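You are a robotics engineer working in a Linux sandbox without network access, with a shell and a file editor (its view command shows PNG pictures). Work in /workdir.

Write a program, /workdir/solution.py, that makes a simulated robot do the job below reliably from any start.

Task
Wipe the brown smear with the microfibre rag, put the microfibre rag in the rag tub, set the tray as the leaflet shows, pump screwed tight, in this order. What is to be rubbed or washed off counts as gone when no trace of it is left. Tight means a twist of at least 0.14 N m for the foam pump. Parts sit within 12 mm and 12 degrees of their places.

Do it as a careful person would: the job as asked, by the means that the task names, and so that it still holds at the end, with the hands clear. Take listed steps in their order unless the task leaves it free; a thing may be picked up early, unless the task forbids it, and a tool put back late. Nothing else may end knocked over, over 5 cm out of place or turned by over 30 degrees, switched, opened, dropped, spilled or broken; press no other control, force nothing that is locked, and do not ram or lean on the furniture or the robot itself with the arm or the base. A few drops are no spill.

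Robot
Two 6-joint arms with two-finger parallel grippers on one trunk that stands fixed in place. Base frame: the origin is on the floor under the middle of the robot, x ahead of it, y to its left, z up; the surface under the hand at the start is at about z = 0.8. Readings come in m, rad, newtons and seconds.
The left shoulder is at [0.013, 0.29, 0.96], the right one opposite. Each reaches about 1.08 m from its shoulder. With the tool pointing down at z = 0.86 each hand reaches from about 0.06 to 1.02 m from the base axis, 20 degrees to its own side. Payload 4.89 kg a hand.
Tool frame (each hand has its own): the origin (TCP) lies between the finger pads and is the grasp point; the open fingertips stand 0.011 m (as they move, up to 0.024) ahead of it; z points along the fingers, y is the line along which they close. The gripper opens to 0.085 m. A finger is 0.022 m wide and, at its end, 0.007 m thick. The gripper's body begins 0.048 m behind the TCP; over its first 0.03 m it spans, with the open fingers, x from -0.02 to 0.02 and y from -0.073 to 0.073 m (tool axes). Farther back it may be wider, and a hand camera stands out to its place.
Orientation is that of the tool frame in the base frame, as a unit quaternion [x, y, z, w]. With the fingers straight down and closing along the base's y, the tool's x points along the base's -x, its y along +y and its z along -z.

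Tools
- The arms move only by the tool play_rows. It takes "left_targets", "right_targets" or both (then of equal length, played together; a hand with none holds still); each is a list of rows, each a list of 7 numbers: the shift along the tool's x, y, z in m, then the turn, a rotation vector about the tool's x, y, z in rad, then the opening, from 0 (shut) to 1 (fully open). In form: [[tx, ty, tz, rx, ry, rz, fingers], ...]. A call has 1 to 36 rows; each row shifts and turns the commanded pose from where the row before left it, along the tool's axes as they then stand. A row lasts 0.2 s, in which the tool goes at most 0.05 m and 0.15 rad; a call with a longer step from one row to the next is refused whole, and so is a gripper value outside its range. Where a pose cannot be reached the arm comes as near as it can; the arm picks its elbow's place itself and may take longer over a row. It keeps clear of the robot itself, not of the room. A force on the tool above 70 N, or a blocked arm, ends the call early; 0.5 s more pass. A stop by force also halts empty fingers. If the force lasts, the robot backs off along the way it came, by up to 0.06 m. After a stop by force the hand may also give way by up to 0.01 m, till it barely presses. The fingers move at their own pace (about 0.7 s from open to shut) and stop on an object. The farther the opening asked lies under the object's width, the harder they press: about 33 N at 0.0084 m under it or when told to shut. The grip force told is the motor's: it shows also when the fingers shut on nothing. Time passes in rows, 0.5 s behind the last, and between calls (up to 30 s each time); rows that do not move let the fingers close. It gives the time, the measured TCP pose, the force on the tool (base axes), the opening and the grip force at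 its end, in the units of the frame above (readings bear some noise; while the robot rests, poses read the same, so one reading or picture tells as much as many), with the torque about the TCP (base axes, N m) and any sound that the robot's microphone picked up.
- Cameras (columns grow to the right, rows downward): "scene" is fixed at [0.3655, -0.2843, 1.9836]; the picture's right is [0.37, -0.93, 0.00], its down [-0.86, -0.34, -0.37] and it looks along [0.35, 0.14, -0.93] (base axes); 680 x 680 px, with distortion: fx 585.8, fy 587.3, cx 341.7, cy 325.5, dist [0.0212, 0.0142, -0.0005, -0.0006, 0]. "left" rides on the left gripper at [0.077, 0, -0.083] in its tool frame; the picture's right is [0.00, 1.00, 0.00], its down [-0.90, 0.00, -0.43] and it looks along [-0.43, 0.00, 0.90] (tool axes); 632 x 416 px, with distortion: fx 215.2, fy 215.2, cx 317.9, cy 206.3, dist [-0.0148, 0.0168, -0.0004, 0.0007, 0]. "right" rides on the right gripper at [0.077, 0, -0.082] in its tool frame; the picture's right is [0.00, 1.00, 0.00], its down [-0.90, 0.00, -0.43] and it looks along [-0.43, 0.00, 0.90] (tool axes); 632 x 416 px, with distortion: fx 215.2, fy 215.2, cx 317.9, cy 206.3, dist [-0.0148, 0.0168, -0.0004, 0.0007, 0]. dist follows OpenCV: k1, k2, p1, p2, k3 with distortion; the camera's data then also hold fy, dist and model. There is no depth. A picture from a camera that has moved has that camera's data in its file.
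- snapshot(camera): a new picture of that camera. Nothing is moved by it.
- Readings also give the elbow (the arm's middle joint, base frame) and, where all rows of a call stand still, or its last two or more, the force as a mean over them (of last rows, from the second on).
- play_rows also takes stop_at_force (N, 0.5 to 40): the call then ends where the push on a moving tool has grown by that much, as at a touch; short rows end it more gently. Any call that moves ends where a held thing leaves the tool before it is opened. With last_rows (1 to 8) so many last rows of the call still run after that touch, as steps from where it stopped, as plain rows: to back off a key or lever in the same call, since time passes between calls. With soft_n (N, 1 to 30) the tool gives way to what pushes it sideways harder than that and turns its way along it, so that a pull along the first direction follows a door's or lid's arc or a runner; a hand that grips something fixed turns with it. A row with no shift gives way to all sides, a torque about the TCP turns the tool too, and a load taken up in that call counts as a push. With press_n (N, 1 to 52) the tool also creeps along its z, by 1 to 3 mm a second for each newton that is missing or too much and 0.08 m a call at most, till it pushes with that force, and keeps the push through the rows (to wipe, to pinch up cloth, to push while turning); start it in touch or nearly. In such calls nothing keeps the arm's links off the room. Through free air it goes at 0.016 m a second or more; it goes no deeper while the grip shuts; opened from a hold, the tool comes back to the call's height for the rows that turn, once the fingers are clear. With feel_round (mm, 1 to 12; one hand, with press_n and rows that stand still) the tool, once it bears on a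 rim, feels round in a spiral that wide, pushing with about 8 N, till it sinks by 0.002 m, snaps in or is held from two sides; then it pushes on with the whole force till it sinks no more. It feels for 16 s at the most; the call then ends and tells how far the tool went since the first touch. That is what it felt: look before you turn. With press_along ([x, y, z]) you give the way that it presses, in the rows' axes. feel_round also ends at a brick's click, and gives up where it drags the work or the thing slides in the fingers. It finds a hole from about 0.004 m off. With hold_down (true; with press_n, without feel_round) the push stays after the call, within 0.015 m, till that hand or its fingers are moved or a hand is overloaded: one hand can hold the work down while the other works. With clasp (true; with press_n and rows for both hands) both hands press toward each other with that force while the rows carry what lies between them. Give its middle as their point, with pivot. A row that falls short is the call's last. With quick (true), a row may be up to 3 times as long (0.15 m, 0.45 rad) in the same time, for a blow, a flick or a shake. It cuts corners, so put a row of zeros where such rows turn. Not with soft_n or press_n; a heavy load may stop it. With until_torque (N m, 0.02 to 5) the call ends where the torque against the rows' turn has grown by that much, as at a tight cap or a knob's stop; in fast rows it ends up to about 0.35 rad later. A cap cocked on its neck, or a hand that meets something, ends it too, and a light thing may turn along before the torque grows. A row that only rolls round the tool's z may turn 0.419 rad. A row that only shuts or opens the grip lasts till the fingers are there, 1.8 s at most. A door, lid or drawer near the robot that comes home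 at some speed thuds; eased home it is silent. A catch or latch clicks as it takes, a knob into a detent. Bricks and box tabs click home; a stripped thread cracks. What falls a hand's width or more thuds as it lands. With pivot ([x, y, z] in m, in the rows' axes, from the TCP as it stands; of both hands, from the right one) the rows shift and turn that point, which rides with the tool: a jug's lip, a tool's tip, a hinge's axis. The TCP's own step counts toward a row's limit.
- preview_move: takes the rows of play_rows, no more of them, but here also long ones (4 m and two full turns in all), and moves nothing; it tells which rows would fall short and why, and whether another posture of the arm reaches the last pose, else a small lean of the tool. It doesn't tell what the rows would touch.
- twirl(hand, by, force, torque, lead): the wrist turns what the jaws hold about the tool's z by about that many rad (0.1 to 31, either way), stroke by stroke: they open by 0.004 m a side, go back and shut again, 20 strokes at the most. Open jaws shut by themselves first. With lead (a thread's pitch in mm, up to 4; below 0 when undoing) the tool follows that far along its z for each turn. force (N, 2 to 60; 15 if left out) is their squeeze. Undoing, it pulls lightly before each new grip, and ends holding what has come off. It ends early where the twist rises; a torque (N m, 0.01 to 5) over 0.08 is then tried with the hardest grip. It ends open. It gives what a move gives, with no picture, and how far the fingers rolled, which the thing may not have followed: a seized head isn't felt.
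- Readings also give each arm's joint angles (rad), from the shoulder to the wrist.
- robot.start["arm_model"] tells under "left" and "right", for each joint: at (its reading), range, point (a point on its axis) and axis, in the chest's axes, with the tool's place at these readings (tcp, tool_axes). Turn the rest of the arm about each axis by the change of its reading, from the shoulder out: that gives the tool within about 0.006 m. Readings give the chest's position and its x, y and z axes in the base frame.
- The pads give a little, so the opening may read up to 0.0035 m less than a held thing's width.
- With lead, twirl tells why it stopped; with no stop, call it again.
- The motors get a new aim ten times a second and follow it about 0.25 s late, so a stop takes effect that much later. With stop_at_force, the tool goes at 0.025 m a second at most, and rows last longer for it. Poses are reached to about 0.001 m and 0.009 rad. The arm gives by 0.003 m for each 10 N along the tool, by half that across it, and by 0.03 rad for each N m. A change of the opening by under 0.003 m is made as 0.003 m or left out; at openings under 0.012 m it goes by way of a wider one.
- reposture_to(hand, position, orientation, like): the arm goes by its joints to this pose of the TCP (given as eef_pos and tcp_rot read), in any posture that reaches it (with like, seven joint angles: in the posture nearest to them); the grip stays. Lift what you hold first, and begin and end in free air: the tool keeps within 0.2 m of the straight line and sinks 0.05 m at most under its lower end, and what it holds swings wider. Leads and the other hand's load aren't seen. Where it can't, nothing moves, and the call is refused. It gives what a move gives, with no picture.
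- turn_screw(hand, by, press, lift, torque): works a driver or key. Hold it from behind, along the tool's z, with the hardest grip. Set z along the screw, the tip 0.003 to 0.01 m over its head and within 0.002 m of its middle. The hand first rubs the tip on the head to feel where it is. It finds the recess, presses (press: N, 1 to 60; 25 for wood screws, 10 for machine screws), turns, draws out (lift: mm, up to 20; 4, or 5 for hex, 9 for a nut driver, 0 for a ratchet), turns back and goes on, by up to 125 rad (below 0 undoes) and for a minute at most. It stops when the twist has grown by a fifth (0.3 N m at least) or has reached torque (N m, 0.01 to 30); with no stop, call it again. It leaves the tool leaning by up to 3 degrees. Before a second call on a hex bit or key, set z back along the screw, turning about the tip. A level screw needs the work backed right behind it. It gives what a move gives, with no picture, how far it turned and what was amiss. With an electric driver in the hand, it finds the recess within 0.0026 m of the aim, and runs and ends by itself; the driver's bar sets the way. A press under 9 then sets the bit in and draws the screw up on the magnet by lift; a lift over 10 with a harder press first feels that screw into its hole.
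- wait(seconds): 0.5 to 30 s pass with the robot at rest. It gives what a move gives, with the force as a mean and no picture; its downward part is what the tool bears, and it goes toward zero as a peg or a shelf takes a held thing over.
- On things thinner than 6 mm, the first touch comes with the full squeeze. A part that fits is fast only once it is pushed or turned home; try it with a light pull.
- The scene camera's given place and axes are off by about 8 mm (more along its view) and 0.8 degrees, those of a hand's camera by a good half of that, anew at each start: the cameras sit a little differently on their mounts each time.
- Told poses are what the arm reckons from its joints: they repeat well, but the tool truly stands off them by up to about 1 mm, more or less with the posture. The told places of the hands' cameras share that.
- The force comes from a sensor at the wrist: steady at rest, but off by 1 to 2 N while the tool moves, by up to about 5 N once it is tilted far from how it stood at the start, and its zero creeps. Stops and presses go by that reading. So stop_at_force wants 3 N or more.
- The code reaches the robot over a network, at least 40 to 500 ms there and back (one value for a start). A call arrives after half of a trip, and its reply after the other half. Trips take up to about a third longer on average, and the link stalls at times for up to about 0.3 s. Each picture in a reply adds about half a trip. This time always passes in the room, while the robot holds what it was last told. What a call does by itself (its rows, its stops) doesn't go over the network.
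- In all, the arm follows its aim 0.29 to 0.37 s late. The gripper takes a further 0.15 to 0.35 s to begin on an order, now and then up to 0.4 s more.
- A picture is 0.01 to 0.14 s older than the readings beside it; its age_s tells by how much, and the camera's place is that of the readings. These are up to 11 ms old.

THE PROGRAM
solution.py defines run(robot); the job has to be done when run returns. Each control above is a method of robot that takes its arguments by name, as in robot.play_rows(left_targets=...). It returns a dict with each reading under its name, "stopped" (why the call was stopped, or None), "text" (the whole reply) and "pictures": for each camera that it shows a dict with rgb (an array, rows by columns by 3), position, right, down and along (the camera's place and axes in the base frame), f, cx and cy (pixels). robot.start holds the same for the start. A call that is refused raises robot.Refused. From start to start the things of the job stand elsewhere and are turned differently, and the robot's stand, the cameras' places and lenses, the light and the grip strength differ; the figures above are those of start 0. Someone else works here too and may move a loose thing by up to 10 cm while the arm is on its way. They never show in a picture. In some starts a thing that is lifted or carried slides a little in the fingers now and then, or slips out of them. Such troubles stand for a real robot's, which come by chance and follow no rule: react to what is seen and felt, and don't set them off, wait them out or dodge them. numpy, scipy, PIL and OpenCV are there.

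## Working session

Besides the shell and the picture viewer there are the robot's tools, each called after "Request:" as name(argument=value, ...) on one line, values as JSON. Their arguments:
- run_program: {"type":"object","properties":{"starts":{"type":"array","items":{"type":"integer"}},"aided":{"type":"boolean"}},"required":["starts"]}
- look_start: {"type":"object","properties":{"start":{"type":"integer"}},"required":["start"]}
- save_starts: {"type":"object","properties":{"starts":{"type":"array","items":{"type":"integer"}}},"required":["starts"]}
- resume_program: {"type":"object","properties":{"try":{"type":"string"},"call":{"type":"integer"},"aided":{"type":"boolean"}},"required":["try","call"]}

Start 0 reads:
time: 0.0
left_eef_pos: [0.4547, 0.1347, 1.1893]
left_tcp_rot: [0.0, 1.0, 0.0, 0.0]
left_contact_force: [0.0, 0.0, 0.0]
left_ft_torque: [0.0, 0.0, 0.0]
left_width: 0.0852
left_grasp_force: 0.0
left_joint angles: [0.347, -0.049, 0.0, 1.501, 1.45, 1.571, 0.346]
left_elbow: [0.0382, 0.421, 1.3838]
right_eef_pos: [0.5349, -0.2646, 1.1715]
right_tcp_rot: [0.001, 1.0, 0.0, -0.001]
right_contact_force: [0.0, 0.0, 0.0]
right_ft_torque: [0.0, 0.0, 0.0]
right_width: 0.0852
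right_grasp_force: 0.0
right_joint angles: [0.045, -0.021, 0.0, 1.518, 1.496, 1.571, 0.047]
right_elbow: [0.05, -0.4129, 1.385]
chest position: [-0.0, 0.0, 0.9601]
chest axes: [[1.0, -0.0002, 0.0], [0.0002, 1.0, 0.0], [0.0, 0.0, 1.0]]
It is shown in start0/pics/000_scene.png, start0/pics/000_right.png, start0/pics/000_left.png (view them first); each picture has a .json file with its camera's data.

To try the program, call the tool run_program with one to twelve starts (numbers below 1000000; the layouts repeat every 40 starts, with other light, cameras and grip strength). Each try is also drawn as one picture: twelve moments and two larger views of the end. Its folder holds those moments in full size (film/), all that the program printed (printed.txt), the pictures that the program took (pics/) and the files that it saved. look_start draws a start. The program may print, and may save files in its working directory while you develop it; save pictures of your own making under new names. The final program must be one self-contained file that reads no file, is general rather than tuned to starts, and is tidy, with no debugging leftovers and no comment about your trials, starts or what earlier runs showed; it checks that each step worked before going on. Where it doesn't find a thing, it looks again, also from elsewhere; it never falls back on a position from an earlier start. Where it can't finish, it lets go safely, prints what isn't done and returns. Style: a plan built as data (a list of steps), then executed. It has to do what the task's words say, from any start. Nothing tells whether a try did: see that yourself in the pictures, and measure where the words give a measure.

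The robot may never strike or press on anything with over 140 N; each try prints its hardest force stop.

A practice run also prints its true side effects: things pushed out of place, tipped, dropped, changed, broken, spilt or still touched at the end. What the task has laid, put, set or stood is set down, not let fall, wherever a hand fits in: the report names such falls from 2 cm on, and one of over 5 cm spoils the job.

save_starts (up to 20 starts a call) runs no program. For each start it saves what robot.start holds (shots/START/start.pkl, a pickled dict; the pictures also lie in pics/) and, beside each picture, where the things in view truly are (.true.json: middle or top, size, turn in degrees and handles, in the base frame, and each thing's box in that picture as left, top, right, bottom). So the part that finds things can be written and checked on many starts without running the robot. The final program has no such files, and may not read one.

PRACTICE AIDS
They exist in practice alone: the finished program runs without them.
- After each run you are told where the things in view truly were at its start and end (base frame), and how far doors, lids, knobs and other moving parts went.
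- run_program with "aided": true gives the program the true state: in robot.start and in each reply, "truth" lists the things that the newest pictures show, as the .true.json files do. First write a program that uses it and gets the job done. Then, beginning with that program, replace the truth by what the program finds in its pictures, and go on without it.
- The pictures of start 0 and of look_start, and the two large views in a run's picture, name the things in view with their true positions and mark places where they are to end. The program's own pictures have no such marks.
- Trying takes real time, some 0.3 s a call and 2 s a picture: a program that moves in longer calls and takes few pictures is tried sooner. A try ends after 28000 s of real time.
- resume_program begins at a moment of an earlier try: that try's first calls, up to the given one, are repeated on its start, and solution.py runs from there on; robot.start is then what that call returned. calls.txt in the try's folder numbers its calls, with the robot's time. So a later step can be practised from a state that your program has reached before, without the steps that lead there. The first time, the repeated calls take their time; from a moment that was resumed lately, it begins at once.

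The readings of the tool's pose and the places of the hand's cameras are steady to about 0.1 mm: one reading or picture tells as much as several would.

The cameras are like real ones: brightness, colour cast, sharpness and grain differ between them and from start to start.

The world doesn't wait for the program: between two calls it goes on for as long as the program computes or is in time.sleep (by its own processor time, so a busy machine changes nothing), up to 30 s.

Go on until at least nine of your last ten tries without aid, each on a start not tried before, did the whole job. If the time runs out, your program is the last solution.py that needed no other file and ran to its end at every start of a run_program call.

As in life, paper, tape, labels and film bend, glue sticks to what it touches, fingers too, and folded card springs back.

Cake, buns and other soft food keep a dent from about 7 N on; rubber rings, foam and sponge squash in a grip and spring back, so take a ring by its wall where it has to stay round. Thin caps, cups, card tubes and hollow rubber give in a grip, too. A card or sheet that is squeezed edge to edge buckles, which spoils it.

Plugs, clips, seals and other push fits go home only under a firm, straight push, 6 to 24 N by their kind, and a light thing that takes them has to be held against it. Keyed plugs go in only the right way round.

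```bash
cd /workdir; ls -laR . | head -50; cat start0/pics/*.json; nproc; free -g; python3 -c "import cv2, scipy, numpy; print(cv2.__version__, scipy.__version__, numpy.__version__)"
```

```text
.:
total 16
drwxr-xr-x  4 agent agent 4096 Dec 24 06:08 .
drwxr-xr-x 22 root  root  4096 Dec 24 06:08 ..
drwxr-xr-x  2 agent agent 4096 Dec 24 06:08 pics
drwxr-xr-x  3 agent agent 4096 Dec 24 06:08 start0

./pics:
total 8
drwxr-xr-x 2 agent agent 4096 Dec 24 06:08 .
drwxr-xr-x 4 agent agent 4096 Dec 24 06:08 ..

./start0:
total 12
drwxr-xr-x 3 agent agent 4096 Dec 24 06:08 .
drwxr-xr-x 4 agent agent 4096 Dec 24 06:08 ..
drwxr-xr-x 2 agent agent 4096 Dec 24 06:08 pics

./start0/pics:
total 1224
drwxr-xr-x 2 agent agent   4096 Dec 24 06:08 .
drwxr-xr-x 3 agent agent   4096 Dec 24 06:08 ..
-rw-r--r-- 1 agent agent    275 Jan  1  1970 000_left.json
-rw-r--r-- 1 agent agent 395474 Jan  1  1970 000_left.png
-rw-r--r-- 1 agent agent    275 Jan  1  1970 000_right.json
-rw-r--r-- 1 agent agent 316900 Jan  1  1970 000_right.png
-rw-r--r-- 1 agent agent    277 Jan  1  1970 000_scene.json
-rw-r--r-- 1 agent agent 515343 Jan  1  1970 000_scene.png
{"position": [0.3774, 0.1349, 1.2716], "right": [0.0011, 1.0, -0.0015], "down": [0.9027, -0.0004, 0.4302], "along": [0.4302, -0.0018, -0.9027], "f": 215.2, "cx": 317.9, "cy": 206.3, "fy": 215.2, "dist": [-0.0148, 0.0168, -0.0004, 0.0007, 0], "model": "radial", "age_s": 0.03}{"position": [0.4592, -0.265, 1.2533], "right": [0.0021, 1.0, -0.001], "down": [0.9032, -0.0015, 0.4292], "along": [0.4292, -0.0018, -0.9032], "f": 215.2, "cx": 317.9, "cy": 206.3, "fy": 215.2, "dist": [-0.0148, 0.0168, -0.0004, 0.0007, 0], "model": "radial", "age_s": 0.032}{"position": [0.3655, -0.2843, 1.9836], "right": [0.3695, -0.9292, 0.0], "down": [-0.8625, -0.343, -0.3722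], "along": [0.3458, 0.1375, -0.9282], "f": 585.8, "cx": 341.7, "cy": 325.5, "fy": 587.3, "dist": [0.0212, 0.0142, -0.0005, -0.0006, 0], "model": "radial", "age_s": 0.024}2
               total        used        free      shared  buff/cache   available
Mem:               3           0           3           0           0           3
Swap:              0           0           0
4.12.0 1.16.1 2.3.5
```

View /workdir/start0/pics/000_scene.png

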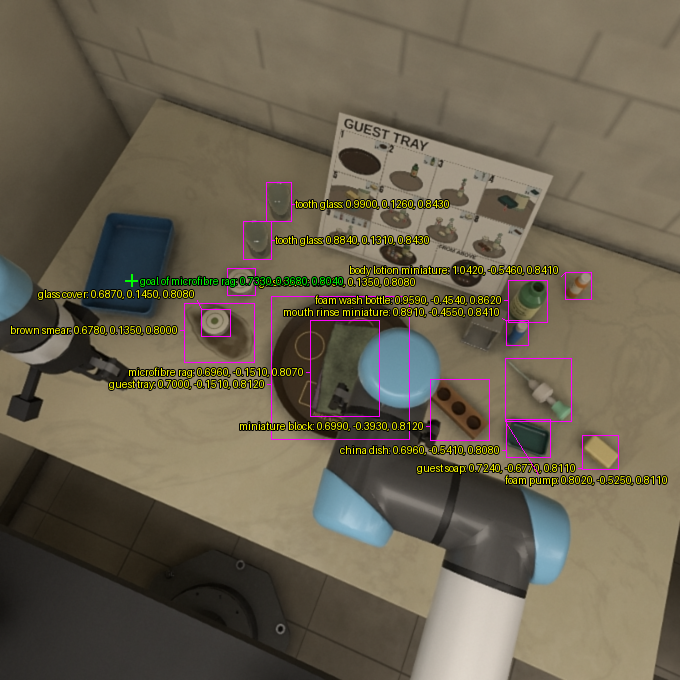

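View /workdir/start0/pics/000_right.png

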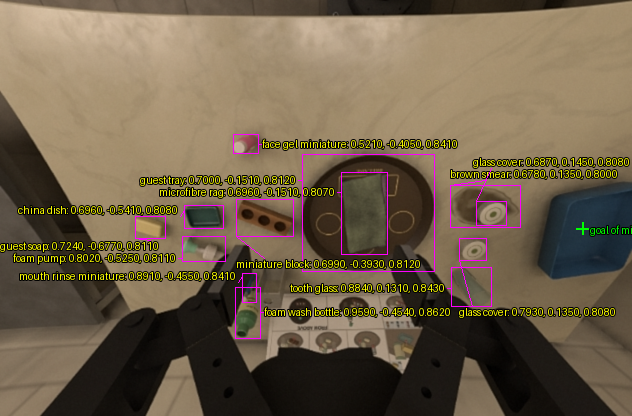

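View /workdir/start0/pics/000_left.png

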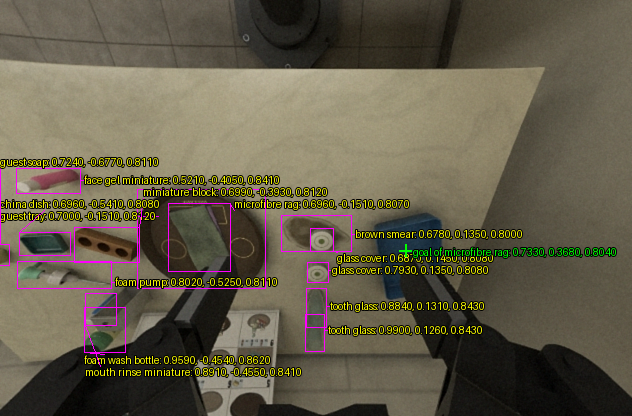

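Request:
save_starts(starts=[0,1,2,3,4,5,6,7,8,9,10,11,12,13,14,15,16,17,18,19])

```text
shots/0: start.pkl, pics/000_scene.true.json, pics/000_right.true.json, pics/000_left.true.json
shots/1: start.pkl, pics/000_scene.true.json, pics/000_right.true.json, pics/000_left.true.json
shots/2: start.pkl, pics/000_scene.true.json, pics/000_right.true.json, pics/000_left.true.json
shots/3: start.pkl, pics/000_scene.true.json, pics/000_right.true.json, pics/000_left.true.json
shots/4: start.pkl, pics/000_scene.true.json, pics/000_right.true.json, pics/000_left.true.json
shots/5: start.pkl, pics/000_scene.true.json, pics/000_right.true.json, pics/000_left.true.json
shots/6: start.pkl, pics/000_scene.true.json, pics/000_right.true.json, pics/000_left.true.json
shots/7: start.pkl, pics/000_scene.true.json, pics/000_right.true.json, pics/000_left.true.json
shots/8: start.pkl, pics/000_scene.true.json, pics/000_right.true.json, pics/000_left.true.json
shots/9: start.pkl, pics/000_scene.true.json, pics/000_right.true.json, pics/000_left.true.json
shots/10: start.pkl, pics/000_scene.true.json, pics/000_right.true.json, pics/000_left.true.json
shots/11: start.pkl, pics/000_scene.true.json, pics/000_right.true.json, pics/000_left.true.json
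shots/12: start.pkl, pics/000_scene.true.json, pics/000_right.true.json, pics/000_left.true.json
shots/13: start.pkl, pics/000_scene.true.json, pics/000_right.true.json, pics/000_left.true.json
shots/14: start.pkl, pics/000_scene.true.json, pics/000_right.true.json, pics/000_left.true.json
shots/15: start.pkl, pics/000_scene.true.json, pics/000_right.true.json, pics/000_left.true.json
shots/16: start.pkl, pics/000_scene.true.json, pics/000_right.true.json, pics/000_left.true.json
shots/17: start.pkl, pics/000_scene.true.json, pics/000_right.true.json, pics/000_left.true.json
shots/18: start.pkl, pics/000_scene.true.json, pics/000_right.true.json, pics/000_left.true.json
shots/19: start.pkl, pics/000_scene.true.json, pics/000_right.true.json, pics/000_left.true.json
```

Request:
save_starts(starts=[20,21,22,23,24,25,26,27,28,29,30,31,32,33,34,35,36,37,38,39])

```text
shots/20: start.pkl, pics/000_scene.true.json, pics/000_right.true.json, pics/000_left.true.json
shots/21: start.pkl, pics/000_scene.true.json, pics/000_right.true.json, pics/000_left.true.json
shots/22: start.pkl, pics/000_scene.true.json, pics/000_right.true.json, pics/000_left.true.json
shots/23: start.pkl, pics/000_scene.true.json, pics/000_right.true.json, pics/000_left.true.json
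shots/24: start.pkl, pics/000_scene.true.json, pics/000_right.true.json, pics/000_left.true.json
shots/25: start.pkl, pics/000_scene.true.json, pics/000_right.true.json, pics/000_left.true.json
shots/26: start.pkl, pics/000_scene.true.json, pics/000_right.true.json, pics/000_left.true.json
shots/27: start.pkl, pics/000_scene.true.json, pics/000_right.true.json, pics/000_left.true.json
shots/28: start.pkl, pics/000_scene.true.json, pics/000_right.true.json, pics/000_left.true.json
shots/29: start.pkl, pics/000_scene.true.json, pics/000_right.true.json, pics/000_left.true.json
shots/30: start.pkl, pics/000_scene.true.json, pics/000_right.true.json, pics/000_left.true.json
shots/31: start.pkl, pics/000_scene.true.json, pics/000_right.true.json, pics/000_left.true.json
shots/32: start.pkl, pics/000_scene.true.json, pics/000_right.true.json, pics/000_left.true.json
shots/33: start.pkl, pics/000_scene.true.json, pics/000_right.true.json, pics/000_left.true.json
shots/34: start.pkl, pics/000_scene.true.json, pics/000_right.true.json, pics/000_left.true.json
shots/35: start.pkl, pics/000_scene.true.json, pics/000_right.true.json, pics/000_left.true.json
shots/36: start.pkl, pics/000_scene.true.json, pics/000_right.true.json, pics/000_left.true.json
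shots/37: start.pkl, pics/000_scene.true.json, pics/000_right.true.json, pics/000_left.true.json
shots/38: start.pkl, pics/000_scene.true.json, pics/000_right.true.json, pics/000_left.true.json
shots/39: start.pkl, pics/000_scene.true.json, pics/000_right.true.json, pics/000_left.true.json
```

```bash
cd /workdir; ls shots/0 shots/0/pics; cat shots/0/pics/000_scene.true.json; echo; python3 -c "
import pickle
d=pickle.load(open('shots/0/start.pkl','rb'))
for k,v in d.items():
    if k=='pictures':
        for c,p in v.items(): print(c,{a:(b if a!='rgb' else b.shape) for a,b in p.items()})
    else: print(k,repr(v))
"
```

```text
shots/0:
pics
start.pkl

shots/0/pics:
000_left.json
000_left.png
000_left.true.json
000_right.json
000_right.png
000_right.true.json
000_scene.json
000_scene.png
000_scene.true.json
{"time_s": 0.0, "things": [{"name": "microfibre rag", "centre": [0.696, -0.151, 0.807], "corners": [[0.805, -0.185, 0.806], [0.786, -0.089, 0.805], [0.589, -0.116, 0.805], [0.605, -0.214, 0.805]], "top_z": 0.815, "own_corners": [[0.589, -0.116, 0.805], [0.586, -0.128, 0.808], [0.782, -0.091, 0.807], [0.786, -0.089, 0.805]], "lies_open": 0.53, "box": [310, 320, 379, 416]}, {"name": "brown smear", "centre": [0.678, 0.135, 0.8], "size": [0.17, 0.105, 0.001], "yaw": -90.0, "tilt": 0, "foot_top_z": [0.8, 0.801], "box": [184, 303, 254, 362]}, {"name": "tub", "top": [0.733, 0.368, 0.804], "size": [0.134, 0.214], "yaw": -75.0}, {"name": "guest tray", "centre": [0.7, -0.151, 0.812], "size": [0.308, 0.308, 0.024], "yaw": -89.0, "tilt": 0, "foot_top_z": [0.8, 0.824], "box": [271, 296, 409, 439]}, {"name": "foam wash bottle", "centre": [0.959, -0.454, 0.862], "size": [0.054, 0.054, 0.125], "yaw": -127.0, "tilt": 0, "foot_top_z": [0.8, 0.925], "box": [508, 280, 547, 322]}, {"name":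 "miniature block", "centre": [0.699, -0.393, 0.812], "size": [0.125, 0.042, 0.024], "yaw": -114.0, "tilt": 0, "foot_top_z": [0.8, 0.824], "box": [430, 379, 489, 440]}, {"name": "body lotion miniature", "centre": [1.042, -0.546, 0.841], "size": [0.027, 0.027, 0.082], "yaw": -170.0, "tilt": 0, "foot_top_z": [0.8, 0.882], "box": [565, 272, 591, 299]}, {"name": "mouth rinse miniature", "centre": [0.891, -0.455, 0.841], "size": [0.027, 0.027, 0.082], "yaw": 96.0, "tilt": 0, "foot_top_z": [0.8, 0.882], "box": [506, 320, 528, 345]}, {"name": "face gel miniature", "centre": [0.521, -0.405, 0.841], "size": [0.027, 0.027, 0.082], "yaw": 45.0, "tilt": 0, "foot_top_z": [0.8, 0.882]}, {"name": "tooth glass", "centre": [0.884, 0.131, 0.843], "size": [0.052, 0.052, 0.085], "yaw": -58.0, "tilt": 0, "foot_top_z": [0.8, 0.885], "box": [243, 221, 271, 259]}, {"name": "glass cover", "centre": [0.793, 0.135, 0.808], "size": [0.058, 0.058, 0.016], "yaw": -66.0, "tilt": 0, "foot_top_z": [0.8, 0.816], "box": [227, 268, 255, 295]}, {"name": "tooth glass", "centre": [0.99, 0.126, 0.843], "size": [0.052, 0.052, 0.085], "yaw": 9.0, "tilt": 0, "foot_top_z": [0.8, 0.885], "box": [266, 182, 291, 221]}, {"name": "glass cover", "centre": [0.687, 0.145, 0.808], "size": [0.058, 0.058, 0.016], "yaw": -147.0, "tilt": 0, "foot_top_z": [0.8, 0.816], "box": [201, 309, 230, 336]}, {"name": "china dish", "centre": [0.696, -0.541, 0.808], "size": [0.078, 0.055, 0.016], "yaw": 92.0, "tilt": 0, "foot_top_z": [0.8, 0.816], "box": [506, 419, 550, 457]}, {"name": "guest soap", "centre": [0.724, -0.677, 0.811], "size": [0.06, 0.038, 0.022], "yaw": 68.0, "tilt": 0, "foot_top_z": [0.8, 0.822], "box": [582, 435, 618, 469]}, {"name": "foam pump", "centre": [0.802, -0.525, 0.811], "size": [0.037, 0.053, 0.165], "yaw": -30.0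, "tilt": 78, "foot_top_z": [0.768, 0.853], "box": [505, 358, 571, 421]}]}
stopped None
text 'time: 0.0\nleft_eef_pos: [0.4547, 0.1347, 1.1893]\nleft_tcp_rot: [0.0, 1.0, 0.0, 0.0]\nleft_contact_force: [0.0, 0.0, 0.0]\nleft_ft_torque: [0.0, 0.0, 0.0]\nleft_width: 0.0852\nleft_grasp_force: 0.0\nleft_joint angles: [0.347, -0.049, 0.0, 1.501, 1.45, 1.571, 0.346]\nleft_elbow: [0.0382, 0.421, 1.3838]\nright_eef_pos: [0.5349, -0.2646, 1.1715]\nright_tcp_rot: [0.001, 1.0, 0.0, -0.001]\nright_contact_force: [0.0, 0.0, 0.0]\nright_ft_torque: [0.0, 0.0, 0.0]\nright_width: 0.0852\nright_grasp_force: 0.0\nright_joint angles: [0.045, -0.021, 0.0, 1.518, 1.496, 1.571, 0.047]\nright_elbow: [0.05, -0.4129, 1.385]\nchest position: [-0.0, 0.0, 0.9601]\nchest axes: [[1.0, -0.0002, 0.0], [0.0002, 1.0, 0.0], [0.0, 0.0, 1.0]]'
time 0.0
left_eef_pos [0.4547, 0.1347, 1.1893]
left_tcp_rot [0.0, 1.0, 0.0, 0.0]
left_contact_force [0.0, 0.0, 0.0]
left_ft_torque [0.0, 0.0, 0.0]
left_width 0.0852
left_grasp_force 0.0
left_joint angles [0.347, -0.049, 0.0, 1.501, 1.45, 1.571, 0.346]
left_elbow [0.0382, 0.421, 1.3838]
right_eef_pos [0.5349, -0.2646, 1.1715]
right_tcp_rot [0.001, 1.0, 0.0, -0.001]
right_contact_force [0.0, 0.0, 0.0]
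right_ft_torque [0.0, 0.0, 0.0]
right_width 0.0852
right_grasp_force 0.0
right_joint angles [0.045, -0.021, 0.0, 1.518, 1.496, 1.571, 0.047]
right_elbow [0.05, -0.4129, 1.385]
chest position [-0.0, 0.0, 0.9601]
chest axes [[1.0, -0.0002, 0.0], [0.0002, 1.0, 0.0], [0.0, 0.0, 1.0]]
scene {'position': array([ 0.3655, -0.2843,  1.9836]), 'right': array([ 0.3695, -0.9292,  0.    ]), 'down': array([-0.8625, -0.343 , -0.3722]), 'along': array([ 0.3458,  0.1375, -0.9282]), 'f': 585.8, 'cx': 341.7, 'cy': 325.5, 'fy': 587.3, 'dist': array([ 0.0212,  0.0142, -0.0005, -0.0006,  0.    ]), 'model': 'radial', 'age_s': 0.024, 'rgb': (680, 680, 3)}
right {'position': array([ 0.4592, -0.265 ,  1.2533]), 'right': array([ 0.0021,  1.    , -0.001 ]), 'down': array([ 0.9032, -0.0015,  0.4292]), 'along': array([ 0.4292, -0.0018, -0.9032]), 'f': 215.2, 'cx': 317.9, 'cy': 206.3, 'fy': 215.2, 'dist': array([-0.0148,  0.0168, -0.0004,  0.0007,  0.    ]), 'model': 'radial', 'age_s': 0.032, 'rgb': (416, 632, 3)}
left {'position': array([0.3774, 0.1349, 1.2716]), 'right': array([ 0.0011,  1.    , -0.0015]), 'down': array([ 9.027e-01, -4.000e-04,  4.302e-01]), 'along': array([ 0.4302, -0.0018, -0.9027]), 'f': 215.2, 'cx': 317.9, 'cy': 206.3, 'fy': 215.2, 'dist': array([-0.0148,  0.0168, -0.0004,  0.0007,  0.    ]), 'model': 'radial', 'age_s': 0.03, 'rgb': (416, 632, 3)}
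arm_model {'left': {'at': [0.3468, -0.04957, 0.0, 1.50046, 1.45107, 1.57062, 0.34645], 'range': [[-2.96706, 2.96706], [-1.65806, 1.95477], [0.0, 0.0], [0.03491, 2.86234], [-1.15192, 4.76475], [-2.96706, 2.96706], [-3.05433, 3.05433]], 'point': [[0.06, 0.42, 0.0], [0.0131, 0.2902, 0.0], [0.0131, 0.2902, 0.0], [0.0378, 0.4206, 0.4245], [0.4038, 0.2883, 0.4714], [0.3606, 0.1688, 0.4714], [0.4547, 0.1348, 0.3714]], 'axis': [[0.0, 0.0, -1.0], [0.34, 0.9404, 0.0], [0.0, 0.0, 0.0], [0.34, 0.9404, 0.0], [-0.34, -0.9404, 0.0], [0.9404, -0.34, 0.0003], [-0.0002, 0.0003, 1.0]], 'slides': [False, False, False, False, False, False, False], 'tcp': [0.4547, 0.1348, 0.2294], 'tool_axes': [[-1.0, 0.0004, -0.0002], [0.0004, 1.0, -0.0003], [0.0002, -0.0003, -1.0]]}, 'right': {'at': [0.0452, -0.02182, 0.0, 1.51896, 1.4961, 1.5708, 0.0466], 'range': [[-2.96706, 2.96706], [-1.65806, 1.95477], [0.0, 0.0], [0.03491, 2.86234], [-1.15192, 4.76475], [-2.96706, 2.96706], [-3.05433, 3.05433]], 'point': [[0.06, -0.42, 0.0], [0.0538, -0.2821, 0.0], [0.0538, -0.2821, 0.0], [0.0504, -0.4134, 0.4249], [0.441, -0.3958, 0.4537], [0.4352, -0.2689, 0.4537], [0.535, -0.2644, 0.3536]], 'axis': [[0.0, 0.0, 1.0], [-0.0451, 0.999, 0.0], [0.0, 0.0, 0.0], [-0.0451, 0.999, 0.0], [0.0451, -0.999, 0.0], [-0.999, -0.0451, 0.0011], [-0.0011, 0.0, -1.0]], 'slides': [False, False, False, False, False, False, False], 'tcp': [0.5349, -0.2644, 0.2116], 'tool_axes': [[-1.0, 0.0014, 0.0011], [0.0014, 1.0, 0.0], [-0.0011, 0.0, -1.0]]}}
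```

```bash
cd /workdir; mkdir -p v; python3 -c "
import cv2, numpy as np
for g in range(2):
    ims=[cv2.imread(f'shots/{s}/pics/000_scene.png') for s in range(g*6,g*6+6)]
    cv2.imwrite(f'v/m{g}.png', np.vstack([np.hstack(ims[:3]),np.hstack(ims[3:])]))
im=cv2.imread('shots/0/pics/000_scene.png')
cv2.imwrite('v/leaf.png', cv2.resize(im[100:320,300:570],None,fx=5,fy=5,interpolation=cv2.INTER_CUBIC))
"
```

```text
(no output)
```

View /workdir/v/m0.png

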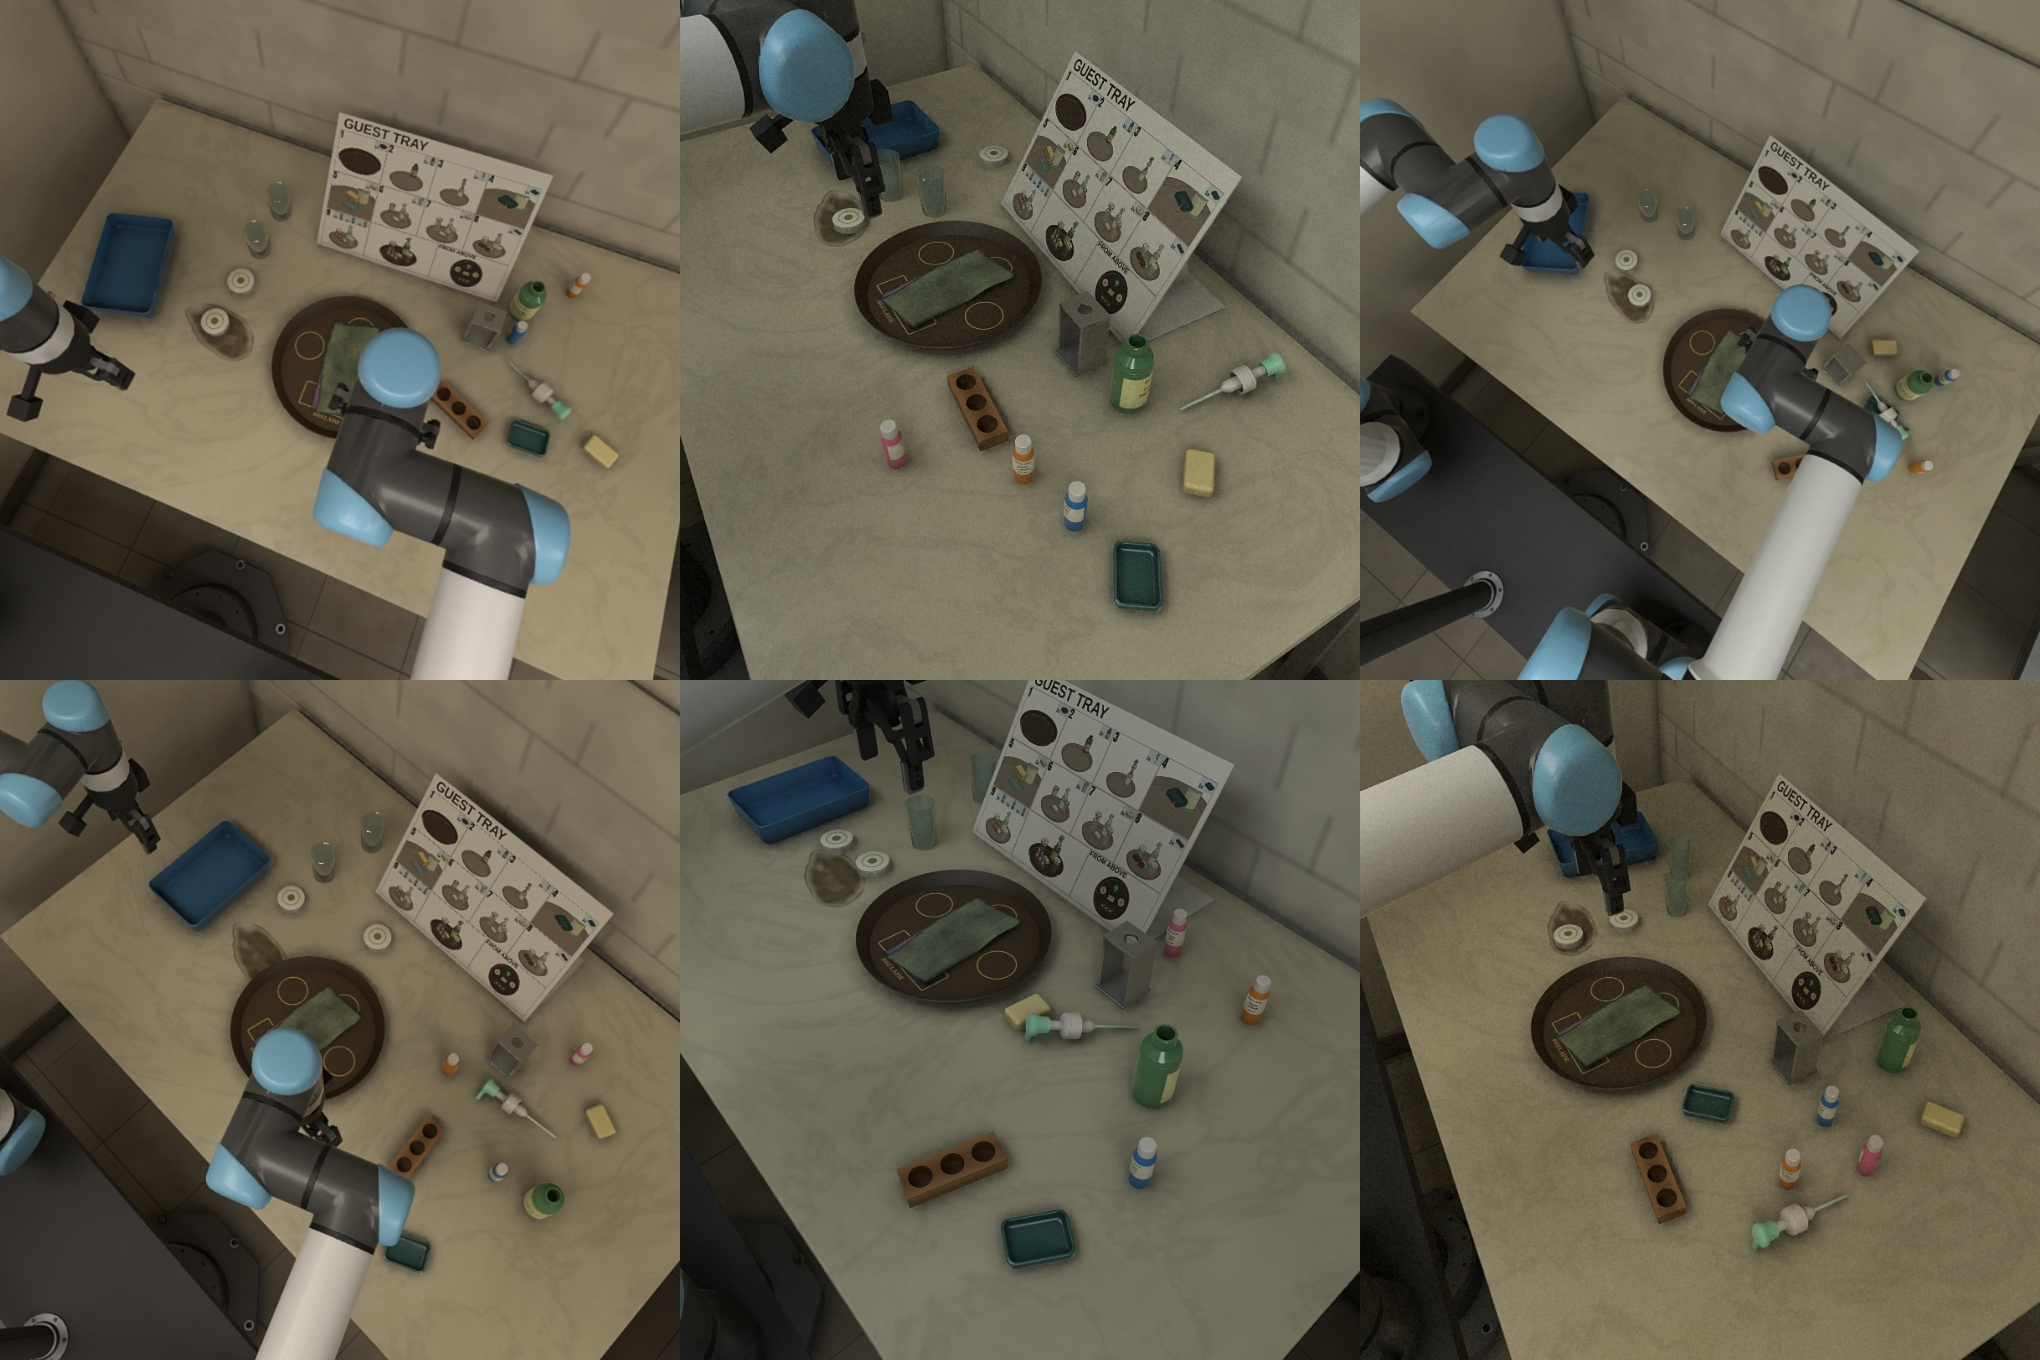

